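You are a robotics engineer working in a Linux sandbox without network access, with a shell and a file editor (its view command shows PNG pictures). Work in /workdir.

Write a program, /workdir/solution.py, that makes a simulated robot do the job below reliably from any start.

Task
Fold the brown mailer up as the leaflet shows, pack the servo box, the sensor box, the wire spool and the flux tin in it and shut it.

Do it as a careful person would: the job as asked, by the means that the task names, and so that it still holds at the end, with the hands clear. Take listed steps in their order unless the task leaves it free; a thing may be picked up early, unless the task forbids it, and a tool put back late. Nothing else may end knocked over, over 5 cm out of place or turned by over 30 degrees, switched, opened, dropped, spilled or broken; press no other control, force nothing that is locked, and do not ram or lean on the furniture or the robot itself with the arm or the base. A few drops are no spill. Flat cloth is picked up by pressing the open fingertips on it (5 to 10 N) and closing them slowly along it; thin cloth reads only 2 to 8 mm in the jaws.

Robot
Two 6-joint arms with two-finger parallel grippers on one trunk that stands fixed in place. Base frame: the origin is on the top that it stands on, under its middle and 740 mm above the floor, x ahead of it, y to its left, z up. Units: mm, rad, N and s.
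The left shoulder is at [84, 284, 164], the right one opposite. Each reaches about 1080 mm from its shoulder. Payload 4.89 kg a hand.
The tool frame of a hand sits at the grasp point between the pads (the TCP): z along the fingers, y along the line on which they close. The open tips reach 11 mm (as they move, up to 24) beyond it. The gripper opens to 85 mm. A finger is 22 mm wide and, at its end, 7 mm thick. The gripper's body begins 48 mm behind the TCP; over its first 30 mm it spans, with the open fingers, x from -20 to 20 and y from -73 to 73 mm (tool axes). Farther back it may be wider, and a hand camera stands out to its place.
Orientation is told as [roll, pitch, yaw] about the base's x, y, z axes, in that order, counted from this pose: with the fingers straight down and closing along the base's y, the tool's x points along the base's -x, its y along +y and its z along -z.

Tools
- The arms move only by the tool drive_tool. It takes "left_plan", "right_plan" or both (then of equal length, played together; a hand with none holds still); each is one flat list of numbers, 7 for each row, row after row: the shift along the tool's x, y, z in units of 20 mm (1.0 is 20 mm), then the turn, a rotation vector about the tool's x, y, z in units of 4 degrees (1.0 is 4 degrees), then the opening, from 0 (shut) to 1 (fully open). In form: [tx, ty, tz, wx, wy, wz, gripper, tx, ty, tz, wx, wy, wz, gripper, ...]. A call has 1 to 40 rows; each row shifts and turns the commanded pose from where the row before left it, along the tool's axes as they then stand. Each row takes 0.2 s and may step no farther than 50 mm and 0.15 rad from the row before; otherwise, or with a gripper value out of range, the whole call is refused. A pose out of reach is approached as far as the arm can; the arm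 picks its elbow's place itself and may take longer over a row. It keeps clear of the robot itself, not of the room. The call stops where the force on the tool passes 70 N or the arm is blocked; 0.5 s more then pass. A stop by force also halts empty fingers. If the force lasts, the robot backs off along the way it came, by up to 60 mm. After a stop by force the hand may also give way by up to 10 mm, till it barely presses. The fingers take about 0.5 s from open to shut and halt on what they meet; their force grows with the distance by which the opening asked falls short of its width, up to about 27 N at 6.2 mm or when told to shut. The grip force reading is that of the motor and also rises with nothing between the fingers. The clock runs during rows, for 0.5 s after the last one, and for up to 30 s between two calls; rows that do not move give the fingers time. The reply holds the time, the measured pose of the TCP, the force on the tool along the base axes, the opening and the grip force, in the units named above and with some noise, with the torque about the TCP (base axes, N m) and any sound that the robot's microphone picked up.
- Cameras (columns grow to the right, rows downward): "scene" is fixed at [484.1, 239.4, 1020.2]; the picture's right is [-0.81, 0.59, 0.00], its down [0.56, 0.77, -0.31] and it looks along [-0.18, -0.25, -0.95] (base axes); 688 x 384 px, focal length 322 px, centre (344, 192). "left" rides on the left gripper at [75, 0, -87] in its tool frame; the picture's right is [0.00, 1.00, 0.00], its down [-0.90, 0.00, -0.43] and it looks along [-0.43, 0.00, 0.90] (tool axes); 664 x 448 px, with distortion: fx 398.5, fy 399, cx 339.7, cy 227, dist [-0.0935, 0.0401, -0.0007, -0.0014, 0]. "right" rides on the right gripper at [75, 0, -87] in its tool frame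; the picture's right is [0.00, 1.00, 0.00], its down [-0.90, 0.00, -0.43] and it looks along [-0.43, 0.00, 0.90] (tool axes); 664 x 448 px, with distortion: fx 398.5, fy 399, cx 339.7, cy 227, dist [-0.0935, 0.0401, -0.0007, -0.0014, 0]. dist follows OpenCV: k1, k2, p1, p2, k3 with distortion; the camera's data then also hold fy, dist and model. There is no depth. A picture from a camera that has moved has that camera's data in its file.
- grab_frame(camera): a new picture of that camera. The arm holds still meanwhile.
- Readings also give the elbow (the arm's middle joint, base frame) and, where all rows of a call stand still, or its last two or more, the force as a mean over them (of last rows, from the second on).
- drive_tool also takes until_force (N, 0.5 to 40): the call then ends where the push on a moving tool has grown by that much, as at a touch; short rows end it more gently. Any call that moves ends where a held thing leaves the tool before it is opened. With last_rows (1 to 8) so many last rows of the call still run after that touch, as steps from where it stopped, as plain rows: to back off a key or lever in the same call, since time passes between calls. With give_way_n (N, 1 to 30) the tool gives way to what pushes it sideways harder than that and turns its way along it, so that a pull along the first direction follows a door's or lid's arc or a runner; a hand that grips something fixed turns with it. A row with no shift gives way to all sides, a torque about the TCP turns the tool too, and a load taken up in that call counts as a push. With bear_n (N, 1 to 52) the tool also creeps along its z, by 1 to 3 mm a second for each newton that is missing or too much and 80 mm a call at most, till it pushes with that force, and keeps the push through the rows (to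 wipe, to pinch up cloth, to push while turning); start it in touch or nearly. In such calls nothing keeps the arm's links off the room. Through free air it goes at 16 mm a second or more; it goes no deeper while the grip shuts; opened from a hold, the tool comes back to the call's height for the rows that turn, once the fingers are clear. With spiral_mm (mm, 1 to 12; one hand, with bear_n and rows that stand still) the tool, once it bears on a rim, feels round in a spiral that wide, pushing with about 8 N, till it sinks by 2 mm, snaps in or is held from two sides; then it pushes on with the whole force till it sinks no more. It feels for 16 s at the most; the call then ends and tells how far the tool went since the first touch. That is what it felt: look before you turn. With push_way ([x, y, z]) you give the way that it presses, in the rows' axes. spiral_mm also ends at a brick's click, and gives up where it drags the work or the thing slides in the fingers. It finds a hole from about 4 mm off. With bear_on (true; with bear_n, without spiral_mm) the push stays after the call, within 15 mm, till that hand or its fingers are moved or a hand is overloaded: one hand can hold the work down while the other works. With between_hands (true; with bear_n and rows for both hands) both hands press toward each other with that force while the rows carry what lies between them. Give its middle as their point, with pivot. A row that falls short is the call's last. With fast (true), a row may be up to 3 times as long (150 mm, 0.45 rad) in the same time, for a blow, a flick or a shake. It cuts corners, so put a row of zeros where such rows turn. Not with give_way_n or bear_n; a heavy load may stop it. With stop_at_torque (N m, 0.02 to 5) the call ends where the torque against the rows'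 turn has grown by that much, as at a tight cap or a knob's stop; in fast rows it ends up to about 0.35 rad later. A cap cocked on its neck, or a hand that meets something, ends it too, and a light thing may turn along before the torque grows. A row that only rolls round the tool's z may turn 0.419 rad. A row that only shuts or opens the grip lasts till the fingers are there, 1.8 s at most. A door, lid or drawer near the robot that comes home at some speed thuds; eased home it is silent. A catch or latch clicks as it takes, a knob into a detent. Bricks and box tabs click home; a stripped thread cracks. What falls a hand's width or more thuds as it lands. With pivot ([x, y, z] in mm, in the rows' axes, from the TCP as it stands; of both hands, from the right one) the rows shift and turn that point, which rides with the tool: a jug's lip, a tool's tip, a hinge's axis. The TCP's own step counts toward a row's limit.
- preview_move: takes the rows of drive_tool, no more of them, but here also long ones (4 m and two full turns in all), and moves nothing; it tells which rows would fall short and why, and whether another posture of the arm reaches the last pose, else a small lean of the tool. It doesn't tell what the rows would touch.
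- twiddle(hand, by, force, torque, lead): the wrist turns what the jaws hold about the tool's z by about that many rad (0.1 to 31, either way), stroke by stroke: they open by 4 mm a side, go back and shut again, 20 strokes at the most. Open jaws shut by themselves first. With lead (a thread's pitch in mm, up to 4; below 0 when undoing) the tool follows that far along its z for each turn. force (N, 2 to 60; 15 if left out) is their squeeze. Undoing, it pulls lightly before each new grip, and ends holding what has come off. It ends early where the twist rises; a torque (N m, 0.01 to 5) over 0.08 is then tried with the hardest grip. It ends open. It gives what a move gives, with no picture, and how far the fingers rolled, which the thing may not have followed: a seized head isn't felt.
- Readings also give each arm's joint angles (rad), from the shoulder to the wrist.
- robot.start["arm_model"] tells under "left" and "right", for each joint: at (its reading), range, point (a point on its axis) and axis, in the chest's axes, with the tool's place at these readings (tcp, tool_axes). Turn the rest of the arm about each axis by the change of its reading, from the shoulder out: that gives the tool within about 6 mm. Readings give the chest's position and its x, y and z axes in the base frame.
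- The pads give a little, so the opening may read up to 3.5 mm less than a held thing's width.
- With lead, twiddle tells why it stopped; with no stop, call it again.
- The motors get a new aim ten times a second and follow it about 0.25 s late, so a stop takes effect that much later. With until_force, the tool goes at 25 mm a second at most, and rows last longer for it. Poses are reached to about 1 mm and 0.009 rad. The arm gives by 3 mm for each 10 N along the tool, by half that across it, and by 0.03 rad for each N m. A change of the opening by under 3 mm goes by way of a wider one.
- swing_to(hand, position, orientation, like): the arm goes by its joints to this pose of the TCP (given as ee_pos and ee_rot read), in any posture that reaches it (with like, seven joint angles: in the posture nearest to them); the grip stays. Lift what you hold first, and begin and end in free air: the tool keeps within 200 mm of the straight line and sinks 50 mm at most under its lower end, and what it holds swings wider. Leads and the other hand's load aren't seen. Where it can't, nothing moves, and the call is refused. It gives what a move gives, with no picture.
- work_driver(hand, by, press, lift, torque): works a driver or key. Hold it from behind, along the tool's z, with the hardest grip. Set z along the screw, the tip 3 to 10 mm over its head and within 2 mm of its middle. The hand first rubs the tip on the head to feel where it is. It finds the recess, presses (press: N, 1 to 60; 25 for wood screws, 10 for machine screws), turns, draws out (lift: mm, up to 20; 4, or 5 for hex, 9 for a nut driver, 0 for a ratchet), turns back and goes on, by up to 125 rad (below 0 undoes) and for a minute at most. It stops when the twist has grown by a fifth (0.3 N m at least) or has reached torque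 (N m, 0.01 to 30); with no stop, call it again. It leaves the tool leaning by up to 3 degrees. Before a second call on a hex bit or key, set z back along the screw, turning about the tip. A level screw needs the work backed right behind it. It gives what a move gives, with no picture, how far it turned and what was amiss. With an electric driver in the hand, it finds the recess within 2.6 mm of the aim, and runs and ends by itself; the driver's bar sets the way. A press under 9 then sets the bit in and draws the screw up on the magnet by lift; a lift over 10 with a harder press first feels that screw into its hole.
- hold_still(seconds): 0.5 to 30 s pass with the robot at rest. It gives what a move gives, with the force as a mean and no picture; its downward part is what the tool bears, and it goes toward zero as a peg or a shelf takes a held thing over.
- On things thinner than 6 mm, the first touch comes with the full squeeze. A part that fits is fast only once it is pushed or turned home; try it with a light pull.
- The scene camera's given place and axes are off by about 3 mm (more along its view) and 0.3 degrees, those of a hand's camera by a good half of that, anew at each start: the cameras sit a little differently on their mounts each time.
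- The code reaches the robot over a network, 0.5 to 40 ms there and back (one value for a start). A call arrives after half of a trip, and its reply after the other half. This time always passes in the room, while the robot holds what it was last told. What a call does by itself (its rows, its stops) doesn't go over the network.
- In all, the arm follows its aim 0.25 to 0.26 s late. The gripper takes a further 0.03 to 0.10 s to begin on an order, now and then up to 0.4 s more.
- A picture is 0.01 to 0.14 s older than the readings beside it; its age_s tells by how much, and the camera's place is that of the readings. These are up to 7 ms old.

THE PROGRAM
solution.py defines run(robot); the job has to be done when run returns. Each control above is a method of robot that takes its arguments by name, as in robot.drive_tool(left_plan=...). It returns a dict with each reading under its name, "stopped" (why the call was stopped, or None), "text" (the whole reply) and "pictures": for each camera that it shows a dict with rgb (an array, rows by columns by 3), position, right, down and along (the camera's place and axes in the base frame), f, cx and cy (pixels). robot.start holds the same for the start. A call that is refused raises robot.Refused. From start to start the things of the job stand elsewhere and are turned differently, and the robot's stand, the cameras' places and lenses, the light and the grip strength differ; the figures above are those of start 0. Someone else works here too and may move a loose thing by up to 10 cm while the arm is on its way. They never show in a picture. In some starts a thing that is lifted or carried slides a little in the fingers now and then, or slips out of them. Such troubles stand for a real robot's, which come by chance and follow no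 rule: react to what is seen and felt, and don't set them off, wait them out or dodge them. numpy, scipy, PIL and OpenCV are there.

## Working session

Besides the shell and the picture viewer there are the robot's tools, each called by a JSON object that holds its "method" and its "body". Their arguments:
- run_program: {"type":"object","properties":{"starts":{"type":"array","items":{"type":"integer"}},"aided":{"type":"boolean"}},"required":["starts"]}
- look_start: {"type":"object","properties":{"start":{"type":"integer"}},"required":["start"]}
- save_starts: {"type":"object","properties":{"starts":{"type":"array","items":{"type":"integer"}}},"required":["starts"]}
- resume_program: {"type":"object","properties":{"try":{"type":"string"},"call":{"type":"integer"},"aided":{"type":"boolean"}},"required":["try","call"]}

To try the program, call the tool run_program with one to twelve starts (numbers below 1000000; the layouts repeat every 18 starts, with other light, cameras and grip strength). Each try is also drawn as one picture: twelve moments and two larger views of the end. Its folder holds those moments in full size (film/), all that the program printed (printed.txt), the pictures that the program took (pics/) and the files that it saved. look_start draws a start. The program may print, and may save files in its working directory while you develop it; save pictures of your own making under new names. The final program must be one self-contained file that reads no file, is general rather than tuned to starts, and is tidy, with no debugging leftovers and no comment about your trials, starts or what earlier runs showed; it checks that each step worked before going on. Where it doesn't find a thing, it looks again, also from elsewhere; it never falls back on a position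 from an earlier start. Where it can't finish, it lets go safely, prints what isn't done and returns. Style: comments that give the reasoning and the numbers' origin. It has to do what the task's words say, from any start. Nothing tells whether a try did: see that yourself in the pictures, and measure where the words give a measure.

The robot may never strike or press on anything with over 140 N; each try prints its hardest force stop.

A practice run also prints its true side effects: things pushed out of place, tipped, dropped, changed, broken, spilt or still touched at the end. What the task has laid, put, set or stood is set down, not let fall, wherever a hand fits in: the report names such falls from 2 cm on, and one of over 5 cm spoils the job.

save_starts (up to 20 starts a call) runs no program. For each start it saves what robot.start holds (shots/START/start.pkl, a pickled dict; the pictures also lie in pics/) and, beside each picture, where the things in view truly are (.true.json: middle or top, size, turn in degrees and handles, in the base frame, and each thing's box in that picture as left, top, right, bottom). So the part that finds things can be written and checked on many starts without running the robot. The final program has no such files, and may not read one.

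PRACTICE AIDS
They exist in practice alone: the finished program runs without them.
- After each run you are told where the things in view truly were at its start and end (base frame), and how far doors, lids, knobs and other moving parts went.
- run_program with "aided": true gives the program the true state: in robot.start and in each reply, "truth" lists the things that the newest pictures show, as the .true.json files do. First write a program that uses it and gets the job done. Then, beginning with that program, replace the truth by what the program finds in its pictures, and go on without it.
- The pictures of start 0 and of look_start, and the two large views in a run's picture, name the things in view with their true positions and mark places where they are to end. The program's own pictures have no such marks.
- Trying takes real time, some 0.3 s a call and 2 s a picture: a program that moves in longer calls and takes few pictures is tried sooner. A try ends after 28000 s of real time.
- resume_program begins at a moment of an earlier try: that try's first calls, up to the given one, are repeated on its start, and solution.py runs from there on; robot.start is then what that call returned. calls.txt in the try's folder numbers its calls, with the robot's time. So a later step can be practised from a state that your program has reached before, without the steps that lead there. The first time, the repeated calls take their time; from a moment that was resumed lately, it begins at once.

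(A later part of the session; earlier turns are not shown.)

```bash
cd /workdir && cat src/70_bench.py src/80_job.py; wc -l src/*.py
```

```text
# ---------------------------------------------------------------------------- getting about
LOAD_RADIUS = np.array([42.0])  # round the middle of the pads, enough for any of the things to pack
HOMES = np.array(list(itertools.product((150.0, 300, 450), (-280, -420, -560), (330, 430))))  # for the right hand


class Bench:
    """The robot at its table: gets the hands about."""

    def __init__(self, robot):
        self.arms = Arms(robot)
        self.room = self.leaflet = self.mailer = self.holding = None

    def slack_function(self, hand, opening, alone=False):
        other = self.arms.balls(OTHER[hand])
        other = [part[-len(LINK_RADII):][FIXED_LINKS] for part in other] if alone else other
        card = list(self.mailer.slabs().values()) if self.mailer else []
        gripper = np.zeros(len(gripper_balls(opening)[1]), bool)
        moving, outer = ~np.r_[gripper, FIXED_LINKS], ~np.r_[gripper, LOW_LINKS]

        def slack_of(q):
            slack, balls, radii = self.room.arm_slack(hand, q, opening)
            if self.arms.carrying == hand:
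                load = balls[..., :PAD_BALLS, :].mean(-2, keepdims=True)
                slack = np.minimum(slack, slab_gap(card + self.room.things, load, LOAD_RADIUS))
            # Work may lie closer to the leaflet than travel should, so a lack of that gap counts for less.
            past_leaflet = slab_gap([self.leaflet], balls[..., outer, :], radii[outer]) - LEAFLET_GAP
            return np.minimum.reduce([slack, ball_gap(balls, radii, *other) - HANDS_GAP - 6 - self.room.caution,
                                      np.maximum(past_leaflet, past_leaflet / 4),
                                      slab_gap(card, balls[..., moving, :], radii[moving]) - 12])
        return slack_of

    def path_to(self, hand, p, R, opening, alone=False, detours=True):
        goal, reach = inverse_kinematics(hand, p, R)
        slack_of = self.slack_function(hand, max(opening, self.arms.opening[hand]), alone)
        if reach < 0 or slack_of(goal) < -12:
            return None
        return find_path(hand, self.arms.joints(hand), goal, slack_of, self.arms.trail[hand], detours)

    def travel(self, hand, p, R, opening):
        """Take a hand through free air to a pose; the other arm makes way if need be."""
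        path = self.path_to(hand, p, R, opening)
        if path is None and not self.holding:
            wanted = self.path_to(hand, p, R, opening, alone=True)
            if wanted:
                line = np.vstack([joint_line(a, b, 90) for a, b in zip(wanted, wanted[1:])])
                self.park(OTHER[hand], self.room.arm_slack(hand, line, opening, rough=True)[1:])
                path = self.path_to(hand, p, R, opening)
        if path is None:
            raise NoWay(f"the {hand} arm has no free way")
        self.arms.follow(hand, path, opening, rest=2)

    def park(self, hand, *keep_off):
        """Take an arm to the nearest posture that is well clear of some sets of balls."""
        arms = self.arms
        now, opening = arms.joints(hand), arms.opening[hand]
        balls = np.vstack([np.column_stack([b.reshape(-1, 3), np.resize(r, b.size // 3)]) for b, r in keep_off])
        balls = np.vstack([balls, balls + [0, 0, 70, 0]])  # an arm that hangs just over the other one boxes it in
        balls = balls[np.unique(np.round(balls / 25), axis=0, return_index=True)[1]]

        def gap_at(q):
            own, radii = self.room.arm_slack(hand, q, opening, rough=True)[1:]
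            moving = length(own - ARM_BASE * MIRROR[hand] * [1, 1, 0.5]) > 125
            return ball_gap(own[moving], radii[moving], balls[:, :3], balls[:, 3])

        if gap_at(now) > 45:
            return
        p, R = arms.aim[hand]
        rng = np.random.default_rng(1)
        upright = tool_axes(np.degrees(np.arctan2(R[1, 0], R[0, 0])))
        p = p + rng.normal(size=(300, 3)) * [200, 200, 0] + EZ * rng.uniform(0, 350, (300, 1))
        q, reach = inverse_kinematics(hand, p, np.array([R, upright] * 150))
        slack_of = self.slack_function(hand, opening)
        q = q[(reach > 0.05) & (slack_of(q) > 3)]
        gap = np.array([gap_at(posture) for posture in q])
        cost = length((q - now) * JOINT_SWEEP) + 8 * np.maximum(80 - gap, 0) + 15 * np.maximum(20 - slack_of(q), 0)
        for i in [i for i in np.argsort(cost) if gap[i] > HANDS_GAP + 15][:6]:
            path = find_path(hand, now, q[i], slack_of, arms.trail[hand])
            if path:
                return arms.follow(hand, path)
        raise NoWay(f"the {hand} arm cannot make way")

    def clear_away(self, hand, *keep_off):
        """Park an arm; if the other one has it boxed in, that one draws back first."""
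        try:
            self.park(hand, *keep_off)
        except Trouble:
            balls, radii = self.arms.balls(hand)
            self.park(OTHER[hand], (balls, radii + 90))
            self.park(hand, *keep_off)

    def rise_over_leaflet(self, hand):
        """A hand may begin so close to the leaflet, even astride of its edge, that straight up is its only safe way."""
        lack = LEAFLET_SLOPE[2] + 2 * LEAFLET_GAP + tip_reach(FULL_OPENING) - self.arms.aim[hand][0][2]
        if lack > 0 and slab_gap([self.leaflet], *self.arms.balls(hand)) < 2 * LEAFLET_GAP:
            self.arms.shift(hand, lack * EZ, step=15)

    def go_home(self, hand):
        """Take an arm to a plain posture in open air on its own side, from which most ways are free."""
        arms, p = self.arms, HOMES * MIRROR[hand]
        q, reach = inverse_kinematics(hand, p, np.broadcast_to(TOOL_DOWN, (len(p), 3, 3)))
        slack_of = self.slack_function(hand, arms.opening[hand])
        slack = np.minimum(slack_of(q), 100 * reach)
        for i in np.argsort(-slack)[:2]:
            path = slack[i] > 0 and find_path(hand, arms.joints(hand), q[i], slack_of, arms.trail[hand])
            if path:
                return arms.follow(hand, path)

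    def swept(self, hand, move):
        return self.room.pose_slack(hand, *self.mailer.to_base(move.p, move.R), move.opening)[2:]


# ---------------------------------------------------------------------------- the job
STARTED = 11.0  # a flap that stands this steep lets the fingertips in under its rim
MOST_TRIES, MOST_MISHAPS = 6, 10
SPRUNG_LIDS = [{"lid": lid, "tuck": 70.0} for lid in (42.0, 53.0, 62.0)]  # about SET_SHARE of a right angle


class Step:
    """A piece of folding: its task, the Worker's method that carries it out, and what Lookout.look is to expect after it."""

    def __init__(self, name, make_task, action, outcomes, limits):
        self.name, self.make_task, self.action, self.outcomes, self.limits = name, make_task, action, outcomes, limits

    def task(self):
        return self.make_task()


def side_name(s):
    return "right" if s > 0 else "left"


class Job(Worker):
    """Each stage of the leaflet lists the steps that the pictures show to be still open; they are done till none is left."""

    def __init__(self, robot):
        super().__init__(robot)
        self.tries, self.last_step = collections.Counter(), None
        self.owed = None  # the arguments of a look that has to be taken before anything else is done
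        self.clicked, self.lid_down = {s: False for s in SIDES}, False

    def short(self, name, angle, good, enough):
        """Whether a step is due. After two tries, less will do."""
        return angle < (good if self.tries[name] < 2 else enough)

    def pushes(self, dwell, tilt=0):
        return functools.partial(self.push, dwell=dwell, tilt=tilt)

    def wall_steps(self, F):
        """Flat card cannot be gripped, so each wall is first started by its outermost rim."""
        def ears(wall, value):
            return {(wall + " ear", s): value for s in SIDES}

        def start_front():
            """Once started, the wall no longer passes under the mast, and a blank that is still long may be wedged for good."""
            sequel = Task(front_pushes({**F, "front": 22}), ON_FLOOR) if F["back"] < 28 else None
            return Task(picks(F, ["front"], [(x, -WALL_Y - WALL_HEIGHT) for x in (-55, -32, 32, 55)], 50, 15), ON_FLOOR, sequel=sequel)

        if F["front"] < STARTED:
            yield Step("start the front wall", start_front, self.pick, [{"front": 22}], {"front": (0, 60)})
        elif self.short("fold the front wall", F["front"], 83, 76):
            yield Step("fold the front wall", lambda: Task(front_pushes(F), ON_FLOOR), self.pushes(10),
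                       [{"front": 87, **ears("front", -10)}, {}], {"front": (0, 105), **ears("front", (-35, 10))})
        if F["back"] < 28 and F["back"] + F["lid"] + F["tuck"] < STARTED:
            yield Step("start the tuck flap", lambda: Task(picks(F, ["tuck"], [(x, TUCK_END) for x in (-30, 0, 30)], 55, 15), ON_LID),
                       self.pick, [{"tuck": 23}], {"tuck": (0, 60)})
        elif F["back"] < 28:
            yield Step("raise the back wall", lambda: Task(back_raises(F), ON_FLOOR + ON_SIDE_FLAPS), self.pushes(2),
                       [{"back": 44}, {}], {"back": (0, 75), "tuck": (0, 50)})
        elif self.short("fold the back wall", F["back"], 70, 62):
            yield Step("fold the back wall", lambda: Task(back_overbends(F), lid_stops(F), ("lid", "tuck")), self.pushes(10),
                       [{"back": 80, "lid": -29, **ears("back", -7)}, {}],
                       {"back": (30, 100), "lid": (-50, 20), "tuck": (0, 50), **ears("back", (-35, 10))})

    def ear_steps(self, F):
        for s, wall in itertools.product(SIDES, ("back", "front")):
            ear, name = (wall + " ear", s), f"fold the {side_name(s)} {wall} ear"
            if self.short(name, F[ear], 79, 70):
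                yield Step(name, lambda ear=ear: Task(ear_pushes(F, ear), ON_FRONT), self.pushes(10), [{ear: 87}, {}],
                           {ear: (-25, 115), wall: (F[wall] - 14, F[wall] + 6)})

    def side_steps(self, F):
        """One side is finished before the other is begun, for its double wall is what keeps the box square."""
        for s in sorted(SIDES, key=lambda s: -F["outer", s]):
            outer, top, inner = double_wall(s)[:3]
            name, caught = f"roll the {side_name(s)} side in", latched(F, -s)
            if latched(F, s) and (self.clicked[s] or self.tries[name] >= 3):
                continue
            if F[outer] < 25 and F[top] < 25:
                yield Step(f"raise the {side_name(s)} side", lambda s=s: Task(side_raises(F, s), ON_DOUBLE_WALL[-s] if caught else ON_FRONT, tilt=s),
                           self.pushes(3, s), [{outer: 47}, {}], {outer: (0, 90)})
            else:
                moves = (side_rolls if F[top] + F[inner] < 50 else side_rerolls)({**F, "back": 90}, s)
                holds = (ON_DOUBLE_WALL[-s],) if caught else (ear_clamps(F, -s), [("back ear", -s)])
                yield Step(name, lambda moves=moves, holds=holds: Task(moves, *holds), functools.partial(self.latch, s=s),
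                           [{**{panel: 90 for panel in double_wall(s)}, "back": 89}, {outer: 50, top: 42, inner: 67}, {}],
                           {outer: (20, 62), top: (32, 70), inner: (46, 90), "back": (65, 95)})
            if F[outer] > 25:
                return

    def latch(self, hand, move, s):
        self.clicked[s] = self.roll(hand, move)
        self.let_go()

    def wing_steps(self, F):
        for s in SIDES:
            wing, name = ("wing", s), f"fold the {side_name(s)} wing"
            if F["lid"] < 30 and self.short(name, F[wing], 87, 82):
                yield Step(name, lambda s=s: Task(wing_pushes(F, s), tuck_clamps(F), ["tuck"]), self.pushes(10),
                           [{wing: 93}, {}], {wing: (-10, 130)})

    def lid_steps(self, F):
        holds = wall_top_holds(1) + wall_top_holds(-1), double_wall(1) + double_wall(-1)
        sights = [{}], {"lid": (-40, 70), "tuck": (20, 130)}
        if F["lid"] < 30 and self.short("bend the tuck flap", F["tuck"], 45, 35):
            yield Step("bend the tuck flap", lambda: Task(tuck_bends(F), *holds), functools.partial(self.bend, dwell=8),
                       [{"tuck": 58}, {}], {"tuck": (10, 110), "lid": (F["lid"] - 14, F["lid"] + 25)})
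        elif not shut(F):
            yield Step("tuck the lid in", lambda: Task(lid_sweeps(F), *holds), self.shut_lid, *sights)
        elif not self.lid_down:
            yield Step("see that the lid stays down", lambda: Task(lid_presses(F)), self.check_lid, *sights)

    def shut_lid(self, hand, move):
        self.lid_down = False
        self.tuck_in(hand, move)
        self.see_lid()

    def check_lid(self, hand, move):
        self.lid_down = self.try_lid(hand, move)
        self.see_lid()

    def see_lid(self):
        """The hands keep clear of a lid that has sprung up till they have seen that it has not."""
        self.mailer = self.mailer.folded(SPRUNG_LIDS[1])
        self.let_go()
        if not self.might_be(SPRUNG_LIDS).any():
            self.mailer = self.mailer.folded({"lid": 90.0, "tuck": 90.0})

    def next_step(self, steps, slides, mishaps):
        """The first step that the hands can do in comfort; failing that, the mailer is slid, and None is returned.
        The more often that was done already, the less comfort is asked for."""
        merits = []
        if mishaps in (3, 6, 8) and not slides and self.make_room(steps[0].task, elsewhere=True):
            return None
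        for step in steps:
            step.task.shake(self.rng, 2 * max(mishaps, self.tries[step.name] - 1))
            merits.append((step.task.staff(self.room, self.mailer, self.holding) or [-np.inf])[0] - step.task.ideal)
            if merits[-1] > -(7 if self.mailer.folds["front"] > 70 else 12) - 4 * slides - mishaps:
                return step
        if slides < 8 and any(self.make_room(step.task) for step in steps):
            return None
        if not np.nanmax(merits + [-np.inf]) > -np.inf:
            raise NoWay(f"the hands find no way to {steps[0].name}")
        return steps[np.nanargmax(merits)]

    def recover(self, trouble, mishaps):
        """Get the hands off the mailer. If that has not helped before, the arms start afresh from plain postures."""
        print(f"({trouble})")
        self.room.caution = np.clip(self.room.caution + trouble.caution, -8, 15)
        # Trouble that comes again may be due to a wrong reading of what the last step did.
        again = dict(outcomes=[{}] + self.last_step.outcomes[:1], limits=self.last_step.limits) if self.last_step and mishaps > 1 else {}
        self.owed = self.owed or dict(place=8.0, **again)
        self.retreat()
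        lost = isinstance(trouble, Lost)
        if mishaps % 2 == 0:
            for hand in HANDS + HANDS[:1]:
                with contextlib.suppress(Trouble):
                    self.go_home(hand)
        if lost and mishaps > 1:
            self.seek_mailer()

    def catch_up(self):
        if self.owed:
            self.look(**self.owed)
            self.owed = None

    def carry_out(self, step):
        if self.tries[step.name]:  # the card may have slid in the holding fingers
            self.let_go()
        hand, move = self.prepare(step.task)
        print(step.name)
        self.tries[step.name] += 1
        self.last_step = step
        # If the step is broken off, it is likeliest that nothing has changed.
        self.doubted, self.owed = False, dict(outcomes=step.outcomes[::-1], limits=step.limits, place=8.0)
        step.action(hand, move)
        self.owed = dict(outcomes=step.outcomes, limits=step.limits)
        self.catch_up()

    def fold(self, stage):
        slides = mishaps = 0
        while True:
            try:
                self.catch_up()
                steps = list(stage(self.mailer.folds))
                if not steps or self.tries[steps[0].name] >= MOST_TRIES:
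                    break
                step = self.next_step([step for step in steps if self.tries[step.name] < MOST_TRIES], slides, mishaps)
                slides = 0 if step else slides + 1
                if step:
                    self.carry_out(step)
                    mishaps = self.room.caution = 0
            except Trouble as trouble:
                slides, mishaps = 0, mishaps + 1
                if mishaps > MOST_MISHAPS:
                    raise
                self.recover(trouble, mishaps)
        if steps:
            raise Trouble(f"{MOST_TRIES} tries to {steps[0].name} failed")

    def in_place(self, thing, tolerance):
        if thing.place is None:
            return False
        off = self.mailer.from_base(np.r_[thing.place[:2], 0])[:2] - thing.spot
        askew = 0 if thing.round else wrap(thing.place[2] - self.mailer.yaw, 180)
        return length(off) + abs(askew) / 3 < tolerance

    def fetch(self, thing, mishaps):
        """Bring one thing into the box, or to its spot if it is in there already."""
        task = Task(stowings(self.mailer.folds, thing), fetch_from=thing.slab().origin)

        def ways():
            """(merit, hand, move) for each hand that can both take the thing and stow it."""
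            pairs = [(task.staff(self.room, self.mailer, None, [hand]), self.best_grasp(thing, thing.grips(), [hand])) for hand in HANDS]
            return [(staffing[0] + grasp.merit, *staffing[1:3]) for staffing, grasp in pairs if staffing and grasp]

        def draw_near(elsewhere):
            hands = [hand for hand in HANDS if self.best_grasp(thing, thing.grips(), [hand])] or HANDS
            if elsewhere or (task.staff(self.room, self.mailer, None, hands) or [-np.inf])[0] < task.ideal - 7:
                self.make_room(task, hands, elsewhere)
            self.let_go()

        self.let_go()
        if thing.foot != CARD:
            draw_near(mishaps % 3 == 2)
            if (self.best_grasp(thing, thing.grips()) or [-np.inf])[0] < -4:
                self.bring_out(thing)
                draw_near(False)
        if not ways():
            raise NoWay(f"no hand can take the {thing.name} into the box")
        _, hand, move = max(ways(), key=lambda way: way[0] + self.rng.uniform(0, 5 * mishaps))
        self.clear_away(OTHER[hand], self.swept(hand, move))
        self.pick_up(thing, thing.grips(), hand)
        self.stow(hand, move, thing)
        self.doubted = False

    def put_back(self, thing):
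        """A thing that is still in a hand goes back to where it was taken from."""
        with contextlib.suppress(Surprise):
            if self.arms.carrying:
                self.check_load(thing)
                self.set_down(thing)

    def pack(self, thing):
        print(f"pack the {thing.name}")
        for attempt in range(MOST_MISHAPS + 2):
            try:
                self.put_back(thing)
                if self.owed or thing.place is None:
                    self.catch_up()
                    self.search(thing)
                if not self.in_place(thing, 7 + 2 * attempt):
                    self.fetch(thing, attempt)
                thing.packed = self.in_place(thing, 7 + 2 * attempt)
            except Trouble as trouble:
                self.recover(trouble, attempt + 1)
            if thing.packed:
                self.room.caution = 0.0
                return
        raise Trouble(f"the {thing.name} does not get to its place")

    def stand_clear(self):
        self.let_go()
        for hand in HANDS:
            with contextlib.suppress(Trouble):
                self.park(hand, (self.mailer.origin[None] + BOX_HEIGHT / 2 * EZ, np.array([110.0])))

    def work(self):
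        self.survey()
        for stage in (self.wall_steps, self.ear_steps, self.side_steps):
            self.fold(stage)
        for thing in self.things:
            self.pack(thing)
        self.fold(self.wing_steps)
        self.fold(self.lid_steps)
        if self.might_be([{("wing", s): 5.0} for s in SIDES]).any():
            raise Trouble("a wing of the lid may be sticking out")
        self.stand_clear()


def run(robot):
    job = Job(robot)
    try:
        job.work()
        print("The mailer is folded, packed and shut.")
    except (Trouble, robot.Refused) as trouble:
        print(f"Not finished: {trouble}.")
        print("Not packed:", ", ".join(thing.name for thing in job.things if not thing.packed) or "nothing")
        print("The mailer is not known to be shut.")
        with contextlib.suppress(Trouble, robot.Refused):
            if job.mailer:
                job.unload()
                job.retreat()

    72 src/10_math.py
   144 src/20_arm.py
   161 src/30_mailer.py
   188 src/40_plan.py
   117 src/50_robot.py
    95 src/52_view.py
   147 src/54_room.py
   323 src/56_fit.py
   102 src/58_things.py
   631 src/60_moves.py
    96 src/65_places.py
   111 src/70_bench.py
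   268 src/72_look.py
   426 src/74_work.py
   294 src/80_job.py
  3175 total
```

```bash
cd /workdir && cat src/10_math.py src/20_arm.py src/40_plan.py src/50_robot.py
```

```text
import collections
import contextlib
import copy
import functools
import itertools
import re

import cv2
import numpy as np
from scipy import ndimage
from scipy.sparse import csr_matrix
from scipy.sparse.csgraph import dijkstra
from scipy.spatial.transform import Rotation

# Units: mm, N, s; angles of hinges and tool leans in degrees, all others in rad.
EX, EY, EZ = np.eye(3)
HANDS = ("left", "right")
OTHER = {"left": "right", "right": "left"}
TOOL_DOWN = np.diag([-1.0, 1.0, -1.0])  # the tool's axes at roll = pitch = yaw = 0


class Trouble(Exception):
    """A step cannot be done, or did not work."""
    caution = 0.0  # by how much the gaps to the robot's own parts are to grow for the next try


class Cramped(Trouble):
    """The robot will not bring an arm so close to its own parts."""
    caution = 5.0


class NoWay(Trouble):
    """No way was found that keeps all the due gaps."""
    caution = -4.0


class Surprise(Trouble):
    """Something is not where it was when a step was planned."""


class Lost(Trouble):
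    """The pictures do not show the mailer where it should be."""


def unit(v):
    v = np.asarray(v, float)
    return v / np.linalg.norm(v, axis=-1, keepdims=True)


def length(v):
    return np.sqrt(np.einsum("...i,...i", v, v))


def turn(axis, degrees):
    return Rotation.from_rotvec(np.asarray(axis, float) * np.radians(degrees)).as_matrix()


def heading(degrees):
    return np.array([np.cos(np.radians(degrees)), np.sin(np.radians(degrees)), 0.0])


def wrap(degrees, period=360.0):
    return (degrees + period / 2) % period - period / 2


def tool_axes(camera_side, lean=0.0, lean_side=0.0):
    """Axes of a tool that points down with its camera toward one heading, and whose
    wrist is then leant by so many degrees toward another."""
    x = heading(camera_side)
    upright = np.column_stack([x, np.cross(-EZ, x), -EZ])
    return turn(np.cross(EZ, heading(lean_side)), lean) @ upright


# ---------------------------------------------------------------------------- the arms
# Link lengths and joint ranges are those of robot.start["arm_model"]. The left arm is
# the right one's mirror image, so the formulas are written for the right one.
ARM_BASE = np.array([60.0, -420.0, 164.0])
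UPPER_ARM, FOREARM, SIDE_STEP, WRIST_STEP, WRIST_TO_TCP = 425.0, 392.0, 134.0, 100.0, 242.0
JOINT_RANGE = np.array([[-2.967, 2.967], [-1.658, 1.954], [0.035, 2.862],
                        [-1.151, 4.764], [-2.967, 2.967], [-3.054, 3.054]])
MIRROR = {"right": np.ones(3), "left": np.array([1.0, -1.0, 1.0])}
FULL_OPENING, FOOT_RADIUS = 85.0, 75.0


def _arm_plane(q1):
    zero = np.zeros_like(q1)
    return (np.stack([np.cos(q1), np.sin(q1), zero], -1),
            np.stack([-np.sin(q1), np.cos(q1), zero], -1))


def _dot(a, b):
    return np.einsum("...i,...i", a, b)


def inverse_kinematics(hand, p, R):
    """Joint angles (elbow up) for arrays of TCP poses, and the slack that is left to the
    nearest joint stop or stretched posture (rad; below 0 if the pose is out of reach)."""
    m = MIRROR[hand]
    x, z = R[..., 0] * m, R[..., 2] * m
    w = p * m - WRIST_TO_TCP * z - ARM_BASE
    radius = np.hypot(w[..., 0], w[..., 1])
    q1 = np.arctan2(w[..., 1], w[..., 0]) - np.arcsin(SIDE_STEP / np.maximum(radius, 140))
    out, side = _arm_plane(q1)
    q5 = np.arccos(np.clip(_dot(z, side), -1, 1))
    pitch = np.arctan2(-_dot(z, out), -z[..., 2])
    step = out * np.cos(pitch)[..., None] - EZ * np.sin(pitch)[..., None]
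    q6 = np.arctan2(_dot(x, np.cross(step, z)), -_dot(x, step))
    a, b = _dot(w - WRIST_STEP * step, out), (w - WRIST_STEP * step)[..., 2]
    cos3 = (a * a + b * b - UPPER_ARM ** 2 - FOREARM ** 2) / (2 * UPPER_ARM * FOREARM)
    q3 = np.arccos(np.clip(cos3, -1, 1))
    q2 = np.arctan2(a, b) - np.arctan2(FOREARM * np.sin(q3), UPPER_ARM + FOREARM * np.cos(q3))
    q = np.stack([q1, q2, q3, q2 + q3 - pitch, q5, q6], -1)
    return q, np.minimum(joint_slack(q), (radius - 175) / 100)


def joint_slack(q):
    stops = np.minimum(q - JOINT_RANGE[:, 0], JOINT_RANGE[:, 1] - q).min(-1) - 0.06
    # With a straight elbow or wrist small tool steps need fast joints.
    singular = np.minimum(q[..., 2] - 0.4, 1.2 - np.abs(q[..., 4] - np.pi / 2))
    return np.minimum(stops, singular)


# The links are wrapped in balls: (link, place along it from 0 to 1, radius). Those at the joints
# are as big as preview_move shows the robot to count them.
LINK_BALLS = ([("foot", t, 72) for t in (0.15, 0.55, 1)] + [("shoulder", 0.5, 72), ("shoulder", 1.05, 82)]
              + [("upper", t, 52) for t in np.linspace(0.15, 0.85, 6)]
              + [("elbow", -0.03, 80), ("elbow", 0.45, 60), ("elbow", 0.9, 60)]
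              + [("fore", t, 42) for t in np.linspace(0.15, 0.87, 7)]
              + [("wrist1", -0.02, 64), ("wrist1", 0.45, 45), ("wrist1", 1, 45)]
              + [("wrist2", t, 45) for t in (-0.25, 0.4, 1)]
              + [("flange", t, 44) for t in (-0.15, 0.5)])
LINK_RADII = np.array([r for _, _, r in LINK_BALLS], float)
LINK_NAMES = np.array([name for name, _, _ in LINK_BALLS])
LINK_ENDS = {"foot": (0, 1), "shoulder": (1, 2), "upper": (2, 3), "elbow": (3, 4), "fore": (4, 5),
             "wrist1": (5, 6), "wrist2": (6, 7), "flange": (7, 8)}
LINK_WEIGHTS = np.array([(1 - t) * np.eye(9)[LINK_ENDS[name][0]] + t * np.eye(9)[LINK_ENDS[name][1]]
                         for name, t, _ in LINK_BALLS])
LOW_LINKS = np.isin(LINK_NAMES, ("foot", "shoulder", "upper"))
FIXED_LINKS = LINK_NAMES == "foot"
WRIST_LINKS = np.isin(LINK_NAMES, ("wrist1", "wrist2", "flange"))


def forward_kinematics(hand, q):
    """TCP position, tool axes and the centres of the link balls for arrays of joint angles."""
    q1, q2, q3, q4, q5, q6 = (q[..., i, None] for i in range(6))
    out, side = _arm_plane(q[..., 0])
    pitch = q2 + q3 - q4
    step = out * np.cos(pitch) - EZ * np.sin(pitch)
    z = side * np.cos(q5) - (out * np.sin(pitch) + EZ * np.cos(pitch)) * np.sin(q5)
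    x = np.cross(step, z) * np.sin(q6) - step * np.cos(q6)
    base = ARM_BASE + 0 * out
    shoulder = base + 138 * side
    upper_end = shoulder + UPPER_ARM * (out * np.sin(q2) + EZ * np.cos(q2))
    elbow = upper_end - 131 * side
    wrist1 = elbow + FOREARM * (out * np.sin(q2 + q3) + EZ * np.cos(q2 + q3))
    wrist2 = wrist1 + 127 * side
    wrist3 = wrist2 + WRIST_STEP * step
    balls = LINK_WEIGHTS @ np.stack([base * [1, 1, 0], base, shoulder, upper_end, elbow, wrist1, wrist2, wrist3,
                                     wrist3 + 100 * z], -2)
    m = MIRROR[hand]
    x, z, p = x * m, z * m, (wrist3 + WRIST_TO_TCP * z) * m
    return p, np.stack([x, np.cross(z, x), z], -1), balls * m


def tip_reach(opening):
    """How far the fingertips stand beyond the TCP: they swing on links 57 mm long, from
    11 mm when open to 24 mm when shut."""
    return 10.9 + (np.sqrt(57.15 ** 2 - (opening / 2 - 4.9) ** 2) - 43.04) * 0.942


PAD_BALLS = 12  # the first balls of the gripper are its pads, which are meant to touch things


@functools.lru_cache(64)
def gripper_balls(opening):
    """Centres (tool axes) and radii of balls that wrap the gripper and its camera."""
    y, e = opening / 2, tip_reach(opening)
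    swing = 0.8 * (1 - opening / FULL_OPENING)
    knuckle = np.array([0, 30.6 + 31.5 * np.cos(swing), -84 + 28 * np.sin(swing), 14])
    heel = np.array([0, y + 24, e - 58, 13])
    finger = [(x, y + dy, e - back, r) for dy, back, r in ((3, 4.5, 4.5), (7, 15, 7), (7, 30, 8))
              for x in (r - 11, 11 - r)]
    finger += [(0, y + 15, e - 47, 13.5), heel, (heel + knuckle) / 2, knuckle]
    finger += [(x, (y + 21) / 2, (e - 122) / 2, 12) for x in (-8, 8)] + [(0, 22, -84, 20)]
    balls = [(x, s * across, z, r) for x, across, z, r in finger for s in (-1, 1)]
    balls += [(0, 0, -68, 18), (0, 0, -120, 41), (0, 0, -160, 42), (-40, 0, -92, 21), (-40, 0, -112, 21),
              (80, 0, -92, 23), (52, 0, -112, 15)]
    balls = np.array(balls, float)
    return balls[:, :3], balls[:, 3]


@functools.lru_cache(64)
def rough_gripper_balls(opening):
    """A few bigger balls, for first siftings."""
    y = opening / 2
    balls = np.array([(0, s * across, z, r) for s in (-1, 1) for across, z, r in ((y + 5, -8, 13), (y / 2 + 32, -58, 20))]
                     + [(0, 0, -115, 43), (0, 0, -160, 42), (-38, 0, -102, 23), (80, 0, -92, 23)], float)
    return balls[:, :3], balls[:, 3]


def place_gripper(p, R, opening, rough=False):
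    centres, radii = (rough_gripper_balls if rough else gripper_balls)(opening)
    return p[..., None, :] + centres @ np.swapaxes(R, -1, -2), radii


def ball_gap(a, ra, b, rb):
    """Least gap between two sets of balls (their leading dimensions broadcast)."""
    # One product gives all the squared distances: (a, a.a, 1) times (-2b, 1, b.b).
    left, right = np.ones(a.shape[:-1] + (5,), np.float32), np.ones(b.shape[:-2] + (5, b.shape[-2]), np.float32)
    left[..., :3], left[..., 3] = a, _dot(a, a)
    right[..., :3, :], right[..., 4, :] = -2 * np.swapaxes(b, -1, -2), _dot(b, b)
    gaps = (left.reshape(-1, 5) @ right).reshape(a.shape[:-1] + rb.shape) if b.ndim == 2 else left @ right
    gaps = np.sqrt(np.abs(gaps, out=gaps), out=gaps).reshape(gaps.shape[:-2] + (len(ra) * len(rb),))
    gaps -= (ra[:, None] + rb).astype(np.float32).ravel()
    return gaps.min(-1).astype(float)


# ---------------------------------------------------------------------------- keeping clear
# Gaps to be kept (mm). The robot stops an arm short of its own parts, so these need more
# room than the contact alone would.
ROOM_GAP, CARD_GAP, SELF_GAP, HANDS_GAP = 15.0, 3.0, 18.0, 14.0
LEAFLET_GAP = 32.0  # for hands in travel: its upper corners are known to about 15 mm only
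CEILING = 930.0  # the arms stay below the scene camera where it hangs over the table

# The camera mast between the arms: a foot and a bracket (balls), and a pole that leans backward.
MAST_FOOT = np.array([(0, 0, 20, 54), (0, 0, 60, 40), (-60, 0, 95, 32), (-20, 0, 95, 32), (25, 0, 95, 32)], float)
POLE_START, POLE_WAY, POLE_RADIUS = np.array([-12.0, 0, 110]), unit([-0.245, 0, 1]), 22.0
# The part of an arm that cannot make way for the other one.
SHOULDER = np.array([(*ARM_BASE[:2], 40, FOOT_RADIUS), (*ARM_BASE, 95)])
POLE_DEPTH = 7.0  # the robot counts the pole as deeper toward the back than it looks


def mast_gap(centres, radii):
    offset = centres - POLE_START
    offset = offset - np.maximum(offset @ POLE_WAY, 0)[..., None] * POLE_WAY
    pole = length(offset - offset[..., :1].clip(-POLE_DEPTH, 0) * EX) - POLE_RADIUS - radii
    return np.minimum(pole.min(-1), ball_gap(centres, radii, MAST_FOOT[:, :3], MAST_FOOT[:, 3]))


def shoulder_block(points):
    """From 0 to 1: how far some points stand in the circle that a shoulder sweeps (216 mm wide of its axis,
    100 mm above the table). An arm cannot turn past them."""
    high = points[points[:, 2] > 85]
    nearest = np.hypot(high[:, 0] - ARM_BASE[0], np.abs(high[:, 1]) + ARM_BASE[1]).min(initial=np.inf)
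    return np.clip((240 - nearest) / 15, 0, 1)


class Room:
    """The table top, the walls, and the things that stand on the table, all as slabs."""

    def __init__(self, table, walls, things):
        self.table, self.walls, self.things = table, walls, things
        self.caution = 0.0  # added to the gaps to the robot's own parts, which the robot itself watches too
        self.turn_limit = {hand: self._turn_limit(hand) for hand in HANDS}

    def _turn_limit(self, hand):
        """The angle at which an arm that turns inward would meet something with its shoulder. It cannot get beyond."""
        q, shoulder = np.outer(np.arange(0, 3.1, 0.03), np.eye(6)[0]), LINK_NAMES == "shoulder"
        gaps = slab_gap(self.things, forward_kinematics(hand, q)[2][:, shoulder], LINK_RADII[shoulder])
        return q[gaps < ROOM_GAP / 2, 0].min(initial=np.inf)

    def on_table(self, points):
        """How far points lie inside the table's edges."""
        return (self.table.offsets - ((points - self.table.origin) @ self.table.axes[:, :2]) @ self.table.normals.T).min(-1)

    def card_slack(self, points):
        """By how much arrays of the mailer's rim points keep more than the due gap to what stands about.
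        Flat card passes under the feet of the mast and the arms."""
        radii = np.full(points.shape[-2], ROOM_GAP * 0.8)
        slack = slab_gap(self.walls + self.things, points, radii)
        raised = points.reshape(-1, len(radii), 3)[0, :, 2] > 2 * CARD
        if not raised.any():
            return slack
        points, radii = points[..., raised, :], radii[raised]
        feet = np.hypot(points[..., 0] - ARM_BASE[0], np.abs(points[..., 1]) + ARM_BASE[1]) - FOOT_RADIUS - radii
        return np.minimum.reduce([slack, feet.min(-1), mast_gap(points, radii)])

    def arm_slack(self, hand, q, opening, rough=False):
        """By how much arrays of postures keep more than the due gaps to the room and to the
        arm's own links (mm); also their balls, those of the gripper first."""
        p, R, links = forward_kinematics(hand, q)
        grip, grip_radii = place_gripper(p, R, opening, rough)
        balls, radii = np.concatenate([grip, links], -2), np.r_[grip_radii, LINK_RADII]
        none = np.zeros(len(grip_radii), bool)
        moving, low, far = ~np.r_[none, FIXED_LINKS], np.r_[none, LOW_LINKS], np.r_[~none, WRIST_LINKS]
        moving_balls, moving_radii, self_gap = balls[..., moving, :], radii[moving], SELF_GAP + self.caution
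        slack = np.minimum.reduce([
            slab_gap(self.walls, moving_balls, moving_radii) - ROOM_GAP,
            slab_gap(self.things, moving_balls, moving_radii) - ROOM_GAP / 2,
            (moving_balls[..., 2] - moving_radii)[..., 4 if rough else PAD_BALLS:].min(-1) - CARD_GAP,
            mast_gap(moving_balls, moving_radii) - ROOM_GAP - self.caution,
            ball_gap(moving_balls, moving_radii, SHOULDER[:, :3] * MIRROR[OTHER[hand]], SHOULDER[:, 3]) - self_gap,
            ball_gap(balls[..., far, :], radii[far], balls[..., low, :], radii[low]) - self_gap,
            CEILING - (moving_balls[..., 2] + moving_radii).max(-1),
            np.where(q[..., 0] > self.turn_limit[hand], 200 * (self.turn_limit[hand] - q[..., 0]), np.inf),
            100 * joint_slack(q)])
        return slack, balls, radii

    def pose_slack(self, hand, p, R, opening, rough=False):
        q, reach = inverse_kinematics(hand, p, R)
        slack, balls, radii = self.arm_slack(hand, q, opening, rough)
        return np.minimum(slack, 100 * reach), q, balls, radii


# Roughly how far (mm) the outermost part moves when each joint turns by 1 rad.
JOINT_SWEEP = np.array([700.0, 750, 550, 300, 260, 110])


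def joint_line(a, b, spacing):
    steps = int(np.ceil(length((b - a) * JOINT_SWEEP) / spacing)) + 1
    return a + np.linspace(0, 1, steps + 1)[:, None] * (b - a)


class Route:
    """The search for postures from start to goal, joined by straight lines in joint space, along which slack_of stays positive."""

    def __init__(self, hand, start, goal, slack_of):
        self.hand, self.ends, self.slack_of = hand, np.array([start, goal]), slack_of
        self.end_slack, self.rng = np.minimum(slack_of(self.ends) - 1, 0), np.random.default_rng(0)

    def free(self, q):
        """An end that is in a tight spot may be left or entered as long as it gets no tighter."""
        near = length((q[..., None, :] - self.ends) * JOINT_SWEEP) < 150
        return self.slack_of(q) >= (near * self.end_slack).min(-1)

    def clear(self, a, b):
        line = joint_line(a, b, 14)
        return self.free(line[::6]).all() and self.free(line).all()

    def near_postures(self, count, spread):
        """Random postures above and beside the straight way."""
        rng, (start, goal) = self.rng, self.ends
        p, R, _ = forward_kinematics(self.hand, start + rng.uniform(-0.3, 1.3, (count, 1)).clip(0, 1) * (goal - start))
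        p = p + rng.normal(size=(count, 3)) * 60 * spread + EZ * rng.uniform(0, 200, (count, 1))
        R = Rotation.from_rotvec(rng.normal(size=(count, 3)) * 0.15 * spread).as_matrix() @ R
        q, reach = inverse_kinematics(self.hand, p, R)
        return q[reach > 0]

    def far_postures(self, count):
        """Random postures of any stretch, with the hand more or less downward."""
        low, high = self.ends.min(0) - [0.7, 0, 0, 0, 0, 1.5], self.ends.max(0) + [0.7, 0, 0, 0, 0, 1.5]
        low[1:5], high[1:5] = [-1.3, 0.5, -1.0, 0.7], [0.9, 2.7, 1.0, 2.45]
        q = self.rng.uniform(low, high, (count, 6))
        q[:, 3] += q[:, 1] + q[:, 2]
        return q[joint_slack(q) > 0]

    def by_stopovers(self):
        """A lazy road map: the shortest chain of stopovers is tried, and its blocked legs are struck out."""
        q = self.near_postures(120, 1.0)
        nodes, tried = np.vstack([self.ends, q[self.slack_of(q) > 5]]), set()
        cost = length((nodes[:, None] - nodes) * JOINT_SWEEP) + 60
        for _ in range(120):
            before = dijkstra(cost, indices=1, return_predecessors=True)[1]
            if before[0] < 0:
                break
            chain = [0]
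            while chain[-1] != 1:
                chain.append(before[chain[-1]])
            for i, j in zip(chain, chain[1:]):
                if (i, j) not in tried and not self.clear(nodes[i], nodes[j]):
                    cost[i, j] = cost[j, i] = 0
                    break
                tried.add((i, j))
            else:
                return list(nodes[chain])
        return None

    def by_trees(self, trail):
        """A tree of paths grows from each end toward random postures, till the two can be joined. Out of
        a tight corner the way back is often the only one, so the first tree begins with the arm's trail."""
        def nearest(tree, q):
            distances = length((q[:, None] - np.array([path[-1] for path in tree])) * JOINT_SWEEP)
            return [tree[i] for i in distances.argmin(1)], distances.min(1)

        trees = [[self.ends[0]]], [[self.ends[1]]]
        for q in reversed(trail):
            if self.clear(trees[0][-1][-1], q):
                trees[0].append(trees[0][-1] + [q])
        for side in (0, 1) * 25:
            aims = np.vstack([self.near_postures(20, 2.0), self.far_postures(25)])
            paths, distances = nearest(trees[side], aims)
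            tips = np.array([path[-1] for path in paths])
            lines = tips[:, None] + np.arange(1, 21)[:, None] * ((aims - tips) * 14 / distances[:, None])[:, None]
            steps = np.cumprod(self.free(lines), axis=1).sum(1)
            grown = [path + [line[count - 2]] for path, line, count in zip(paths, lines, steps) if count > 3]
            trees[side].extend(grown)
            others, distances = nearest(trees[1 - side], np.array([path[-1] for path in grown]).reshape(-1, 6))
            for i in np.argsort(distances)[:8]:
                if self.clear(grown[i][-1], others[i][-1]):
                    return self.straightened((grown[i] + others[i][::-1])[::1 - 2 * side])
        return None

    def straightened(self, path):
        if len(path) < 3:
            return path
        last = next((k for k in range(len(path) - 1, 1, -1) if self.clear(path[0], path[k])), 1)
        return path[:1] + self.straightened(path[last:])


def find_path(hand, start, goal, slack_of, trail, detours=True):
    route = Route(hand, start, goal, slack_of)
    if route.clear(start, goal):
        return [start, goal]
    return (route.by_stopovers() or route.by_trees(trail)) if detours else None

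# ---------------------------------------------------------------------------- driving
class Arms:
    """The robot's controls in terms of poses in the base frame.

    drive_tool's rows step on from the pose last commanded, not from the measured one, so
    that pose is kept here; its distance from the measured one is what loads a contact."""

    def __init__(self, robot):
        self.robot, self.reply, self.clicks = robot, robot.start, 0
        self.carrying = None  # the hand that has one of the things to pack
        self.trail = {hand: collections.deque(maxlen=30) for hand in HANDS}  # the postures passed in travel
        self.aim = {hand: self.pose(hand) for hand in HANDS}
        self.opening = {hand: min(self.width(hand), FULL_OPENING) for hand in HANDS}

    def pose(self, hand):
        R = Rotation.from_euler("xyz", self.reply[hand + "_ee_rot"]).as_matrix() @ TOOL_DOWN
        return np.array(self.reply[hand + "_ee_pos"], float), R

    def joints(self, hand):
        return np.delete(self.reply[hand + "_joint angles"], 2)  # the third of the seven is a dummy

    def width(self, hand):
        return self.reply[hand + "_gripper_width"]

    def force(self, hand):
        return np.array(self.reply.get(hand + "_mean force", self.reply[hand + "_force"]), float)

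    def balls(self, hand):
        p, R, links = forward_kinematics(hand, self.joints(hand))
        grip, radii = place_gripper(p, R, min(self.width(hand), FULL_OPENING))
        return np.vstack([grip, links]), np.r_[radii, LINK_RADII]

    def drive(self, hand, poses, opening=None, step=45.0, rest=0, **options):
        """Go through the poses in straight lines, in rows of at most step mm, then stand
        for so many rows. Returns whether a touch that was asked for ended the move."""
        if opening is not None:
            self.opening[hand] = float(np.clip(opening, 0, FULL_OPENING))
        aims = self._row_aims(self.aim[hand], poses, step)
        aims += [aims[-1] if aims else self.aim[hand]] * rest
        while aims:
            batch = aims[:40]
            self.reply = self.robot.drive_tool(**self._plan(hand, batch), **options)
            self.aim[hand], stopped = batch[-1], self.reply["stopped"]
            self.clicks += self.reply["text"].count("click")
            # A leaning tool gives by up to 0.5 mm for each newton.
            if not stopped and length(self.pose(hand)[0] - self.aim[hand][0]) < 15 + 0.5 * length(self.force(hand)):
                aims = aims[40:]
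                continue
            other, other_aim = OTHER[hand], self.aim[OTHER[hand]]
            self.aim.update({h: self.pose(h) for h in (HANDS if stopped else [hand])})
            touched = stopped and "as much as was asked" in stopped
            harmless = stopped and "left the tool" in stopped and not self.carrying
            # A stop makes both arms settle where they are, which takes the push off a holding hand.
            if (touched or harmless) and length(other_aim[0] - self.aim[other][0]) > 2:
                self.drive(other, [other_aim], step=3)
            if touched:
                return True
            if not harmless:
                raise Trouble(f"the {hand} arm was stopped: {stopped}") if stopped else Cramped(f"the {hand} arm fell short")
            # Card that springs off the fingers is taken for a dropped thing: go on from there.
            row = re.search(r"row (\d+)", stopped)
            aims = self._row_aims(self.aim[hand], aims[(int(row[1]) if row else len(batch)) - 1:], max(step, 8))
        return False

    def _plan(self, hand, aims):
        rows, grip = [], self.opening[hand] / FULL_OPENING
        for (p, R), (q, Q) in zip([self.aim[hand]] + aims, aims):
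            rows += [*(R.T @ (q - p) / 20), *(Rotation.from_matrix(R.T @ Q).as_rotvec(degrees=True) / 4), grip]
        return {hand + "_plan": [float(x) for x in rows]}

    def vet(self, hand, poses):
        """Ask the robot beforehand, so that no move is broken off halfway."""
        if "fall short" in self.robot.preview_move(**self._plan(hand, poses))["text"]:
            raise Cramped(f"the {hand} arm would fall short")

    @staticmethod
    def _row_aims(start, poses, step):
        aims = [start]
        for q, Q in poses:
            p, R = aims[-1]
            twist = Rotation.from_matrix(R.T @ Q).as_rotvec()
            # Rows may be 50 mm and 0.15 rad long; slow rows also turn slowly.
            count = int(np.ceil(max(length(q - p) / step, length(twist) / min(0.14, 0.03 + step / 100), 1e-6)))
            aims += [(p + t * (q - p), R @ Rotation.from_rotvec(t * twist).as_matrix()) for t in np.arange(1, count + 1) / count]
        return aims[1:]

    def guarded(self, hand, poses, newtons, **options):
        """Drive, but never push harder than this."""
        if self.drive(hand, poses, until_force=newtons, **options):
            raise Trouble(f"the {hand} hand met more than {newtons} N")

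    def shift(self, hand, by, **options):
        p, R = self.aim[hand]
        return self.drive(hand, [(p + by, R)], **options)

    def follow(self, hand, path, opening=None, step=45.0, rest=0):
        """Drive along a path of postures."""
        poses = []
        self.trail[hand].extend(path)
        for a, b in zip(path, path[1:]):
            p, R, _ = forward_kinematics(hand, joint_line(a, b, 5))
            turned = Rotation.from_matrix(np.swapaxes(R[:-1], 1, 2) @ R[1:]).magnitude()
            rows = np.r_[0, np.cumsum(np.maximum(length(np.diff(p, axis=0)) / (0.88 * step), turned / 0.12))]
            marks = np.searchsorted(rows, np.linspace(0, rows[-1], int(rows[-1]) + 2)[1:] - 1e-9)
            poses += [(p[i], R[i]) for i in marks]
        self.drive(hand, poses, opening, step, rest)

    def wait(self, seconds):
        while seconds >= 0.5:
            self.reply = self.robot.hold_still(seconds=min(seconds, 30.0))
            self.clicks += self.reply["text"].count("click")
            seconds -= 30.0

    def picture(self, camera):
        return self.robot.grab_frame(camera=camera)["pictures"][camera]
```

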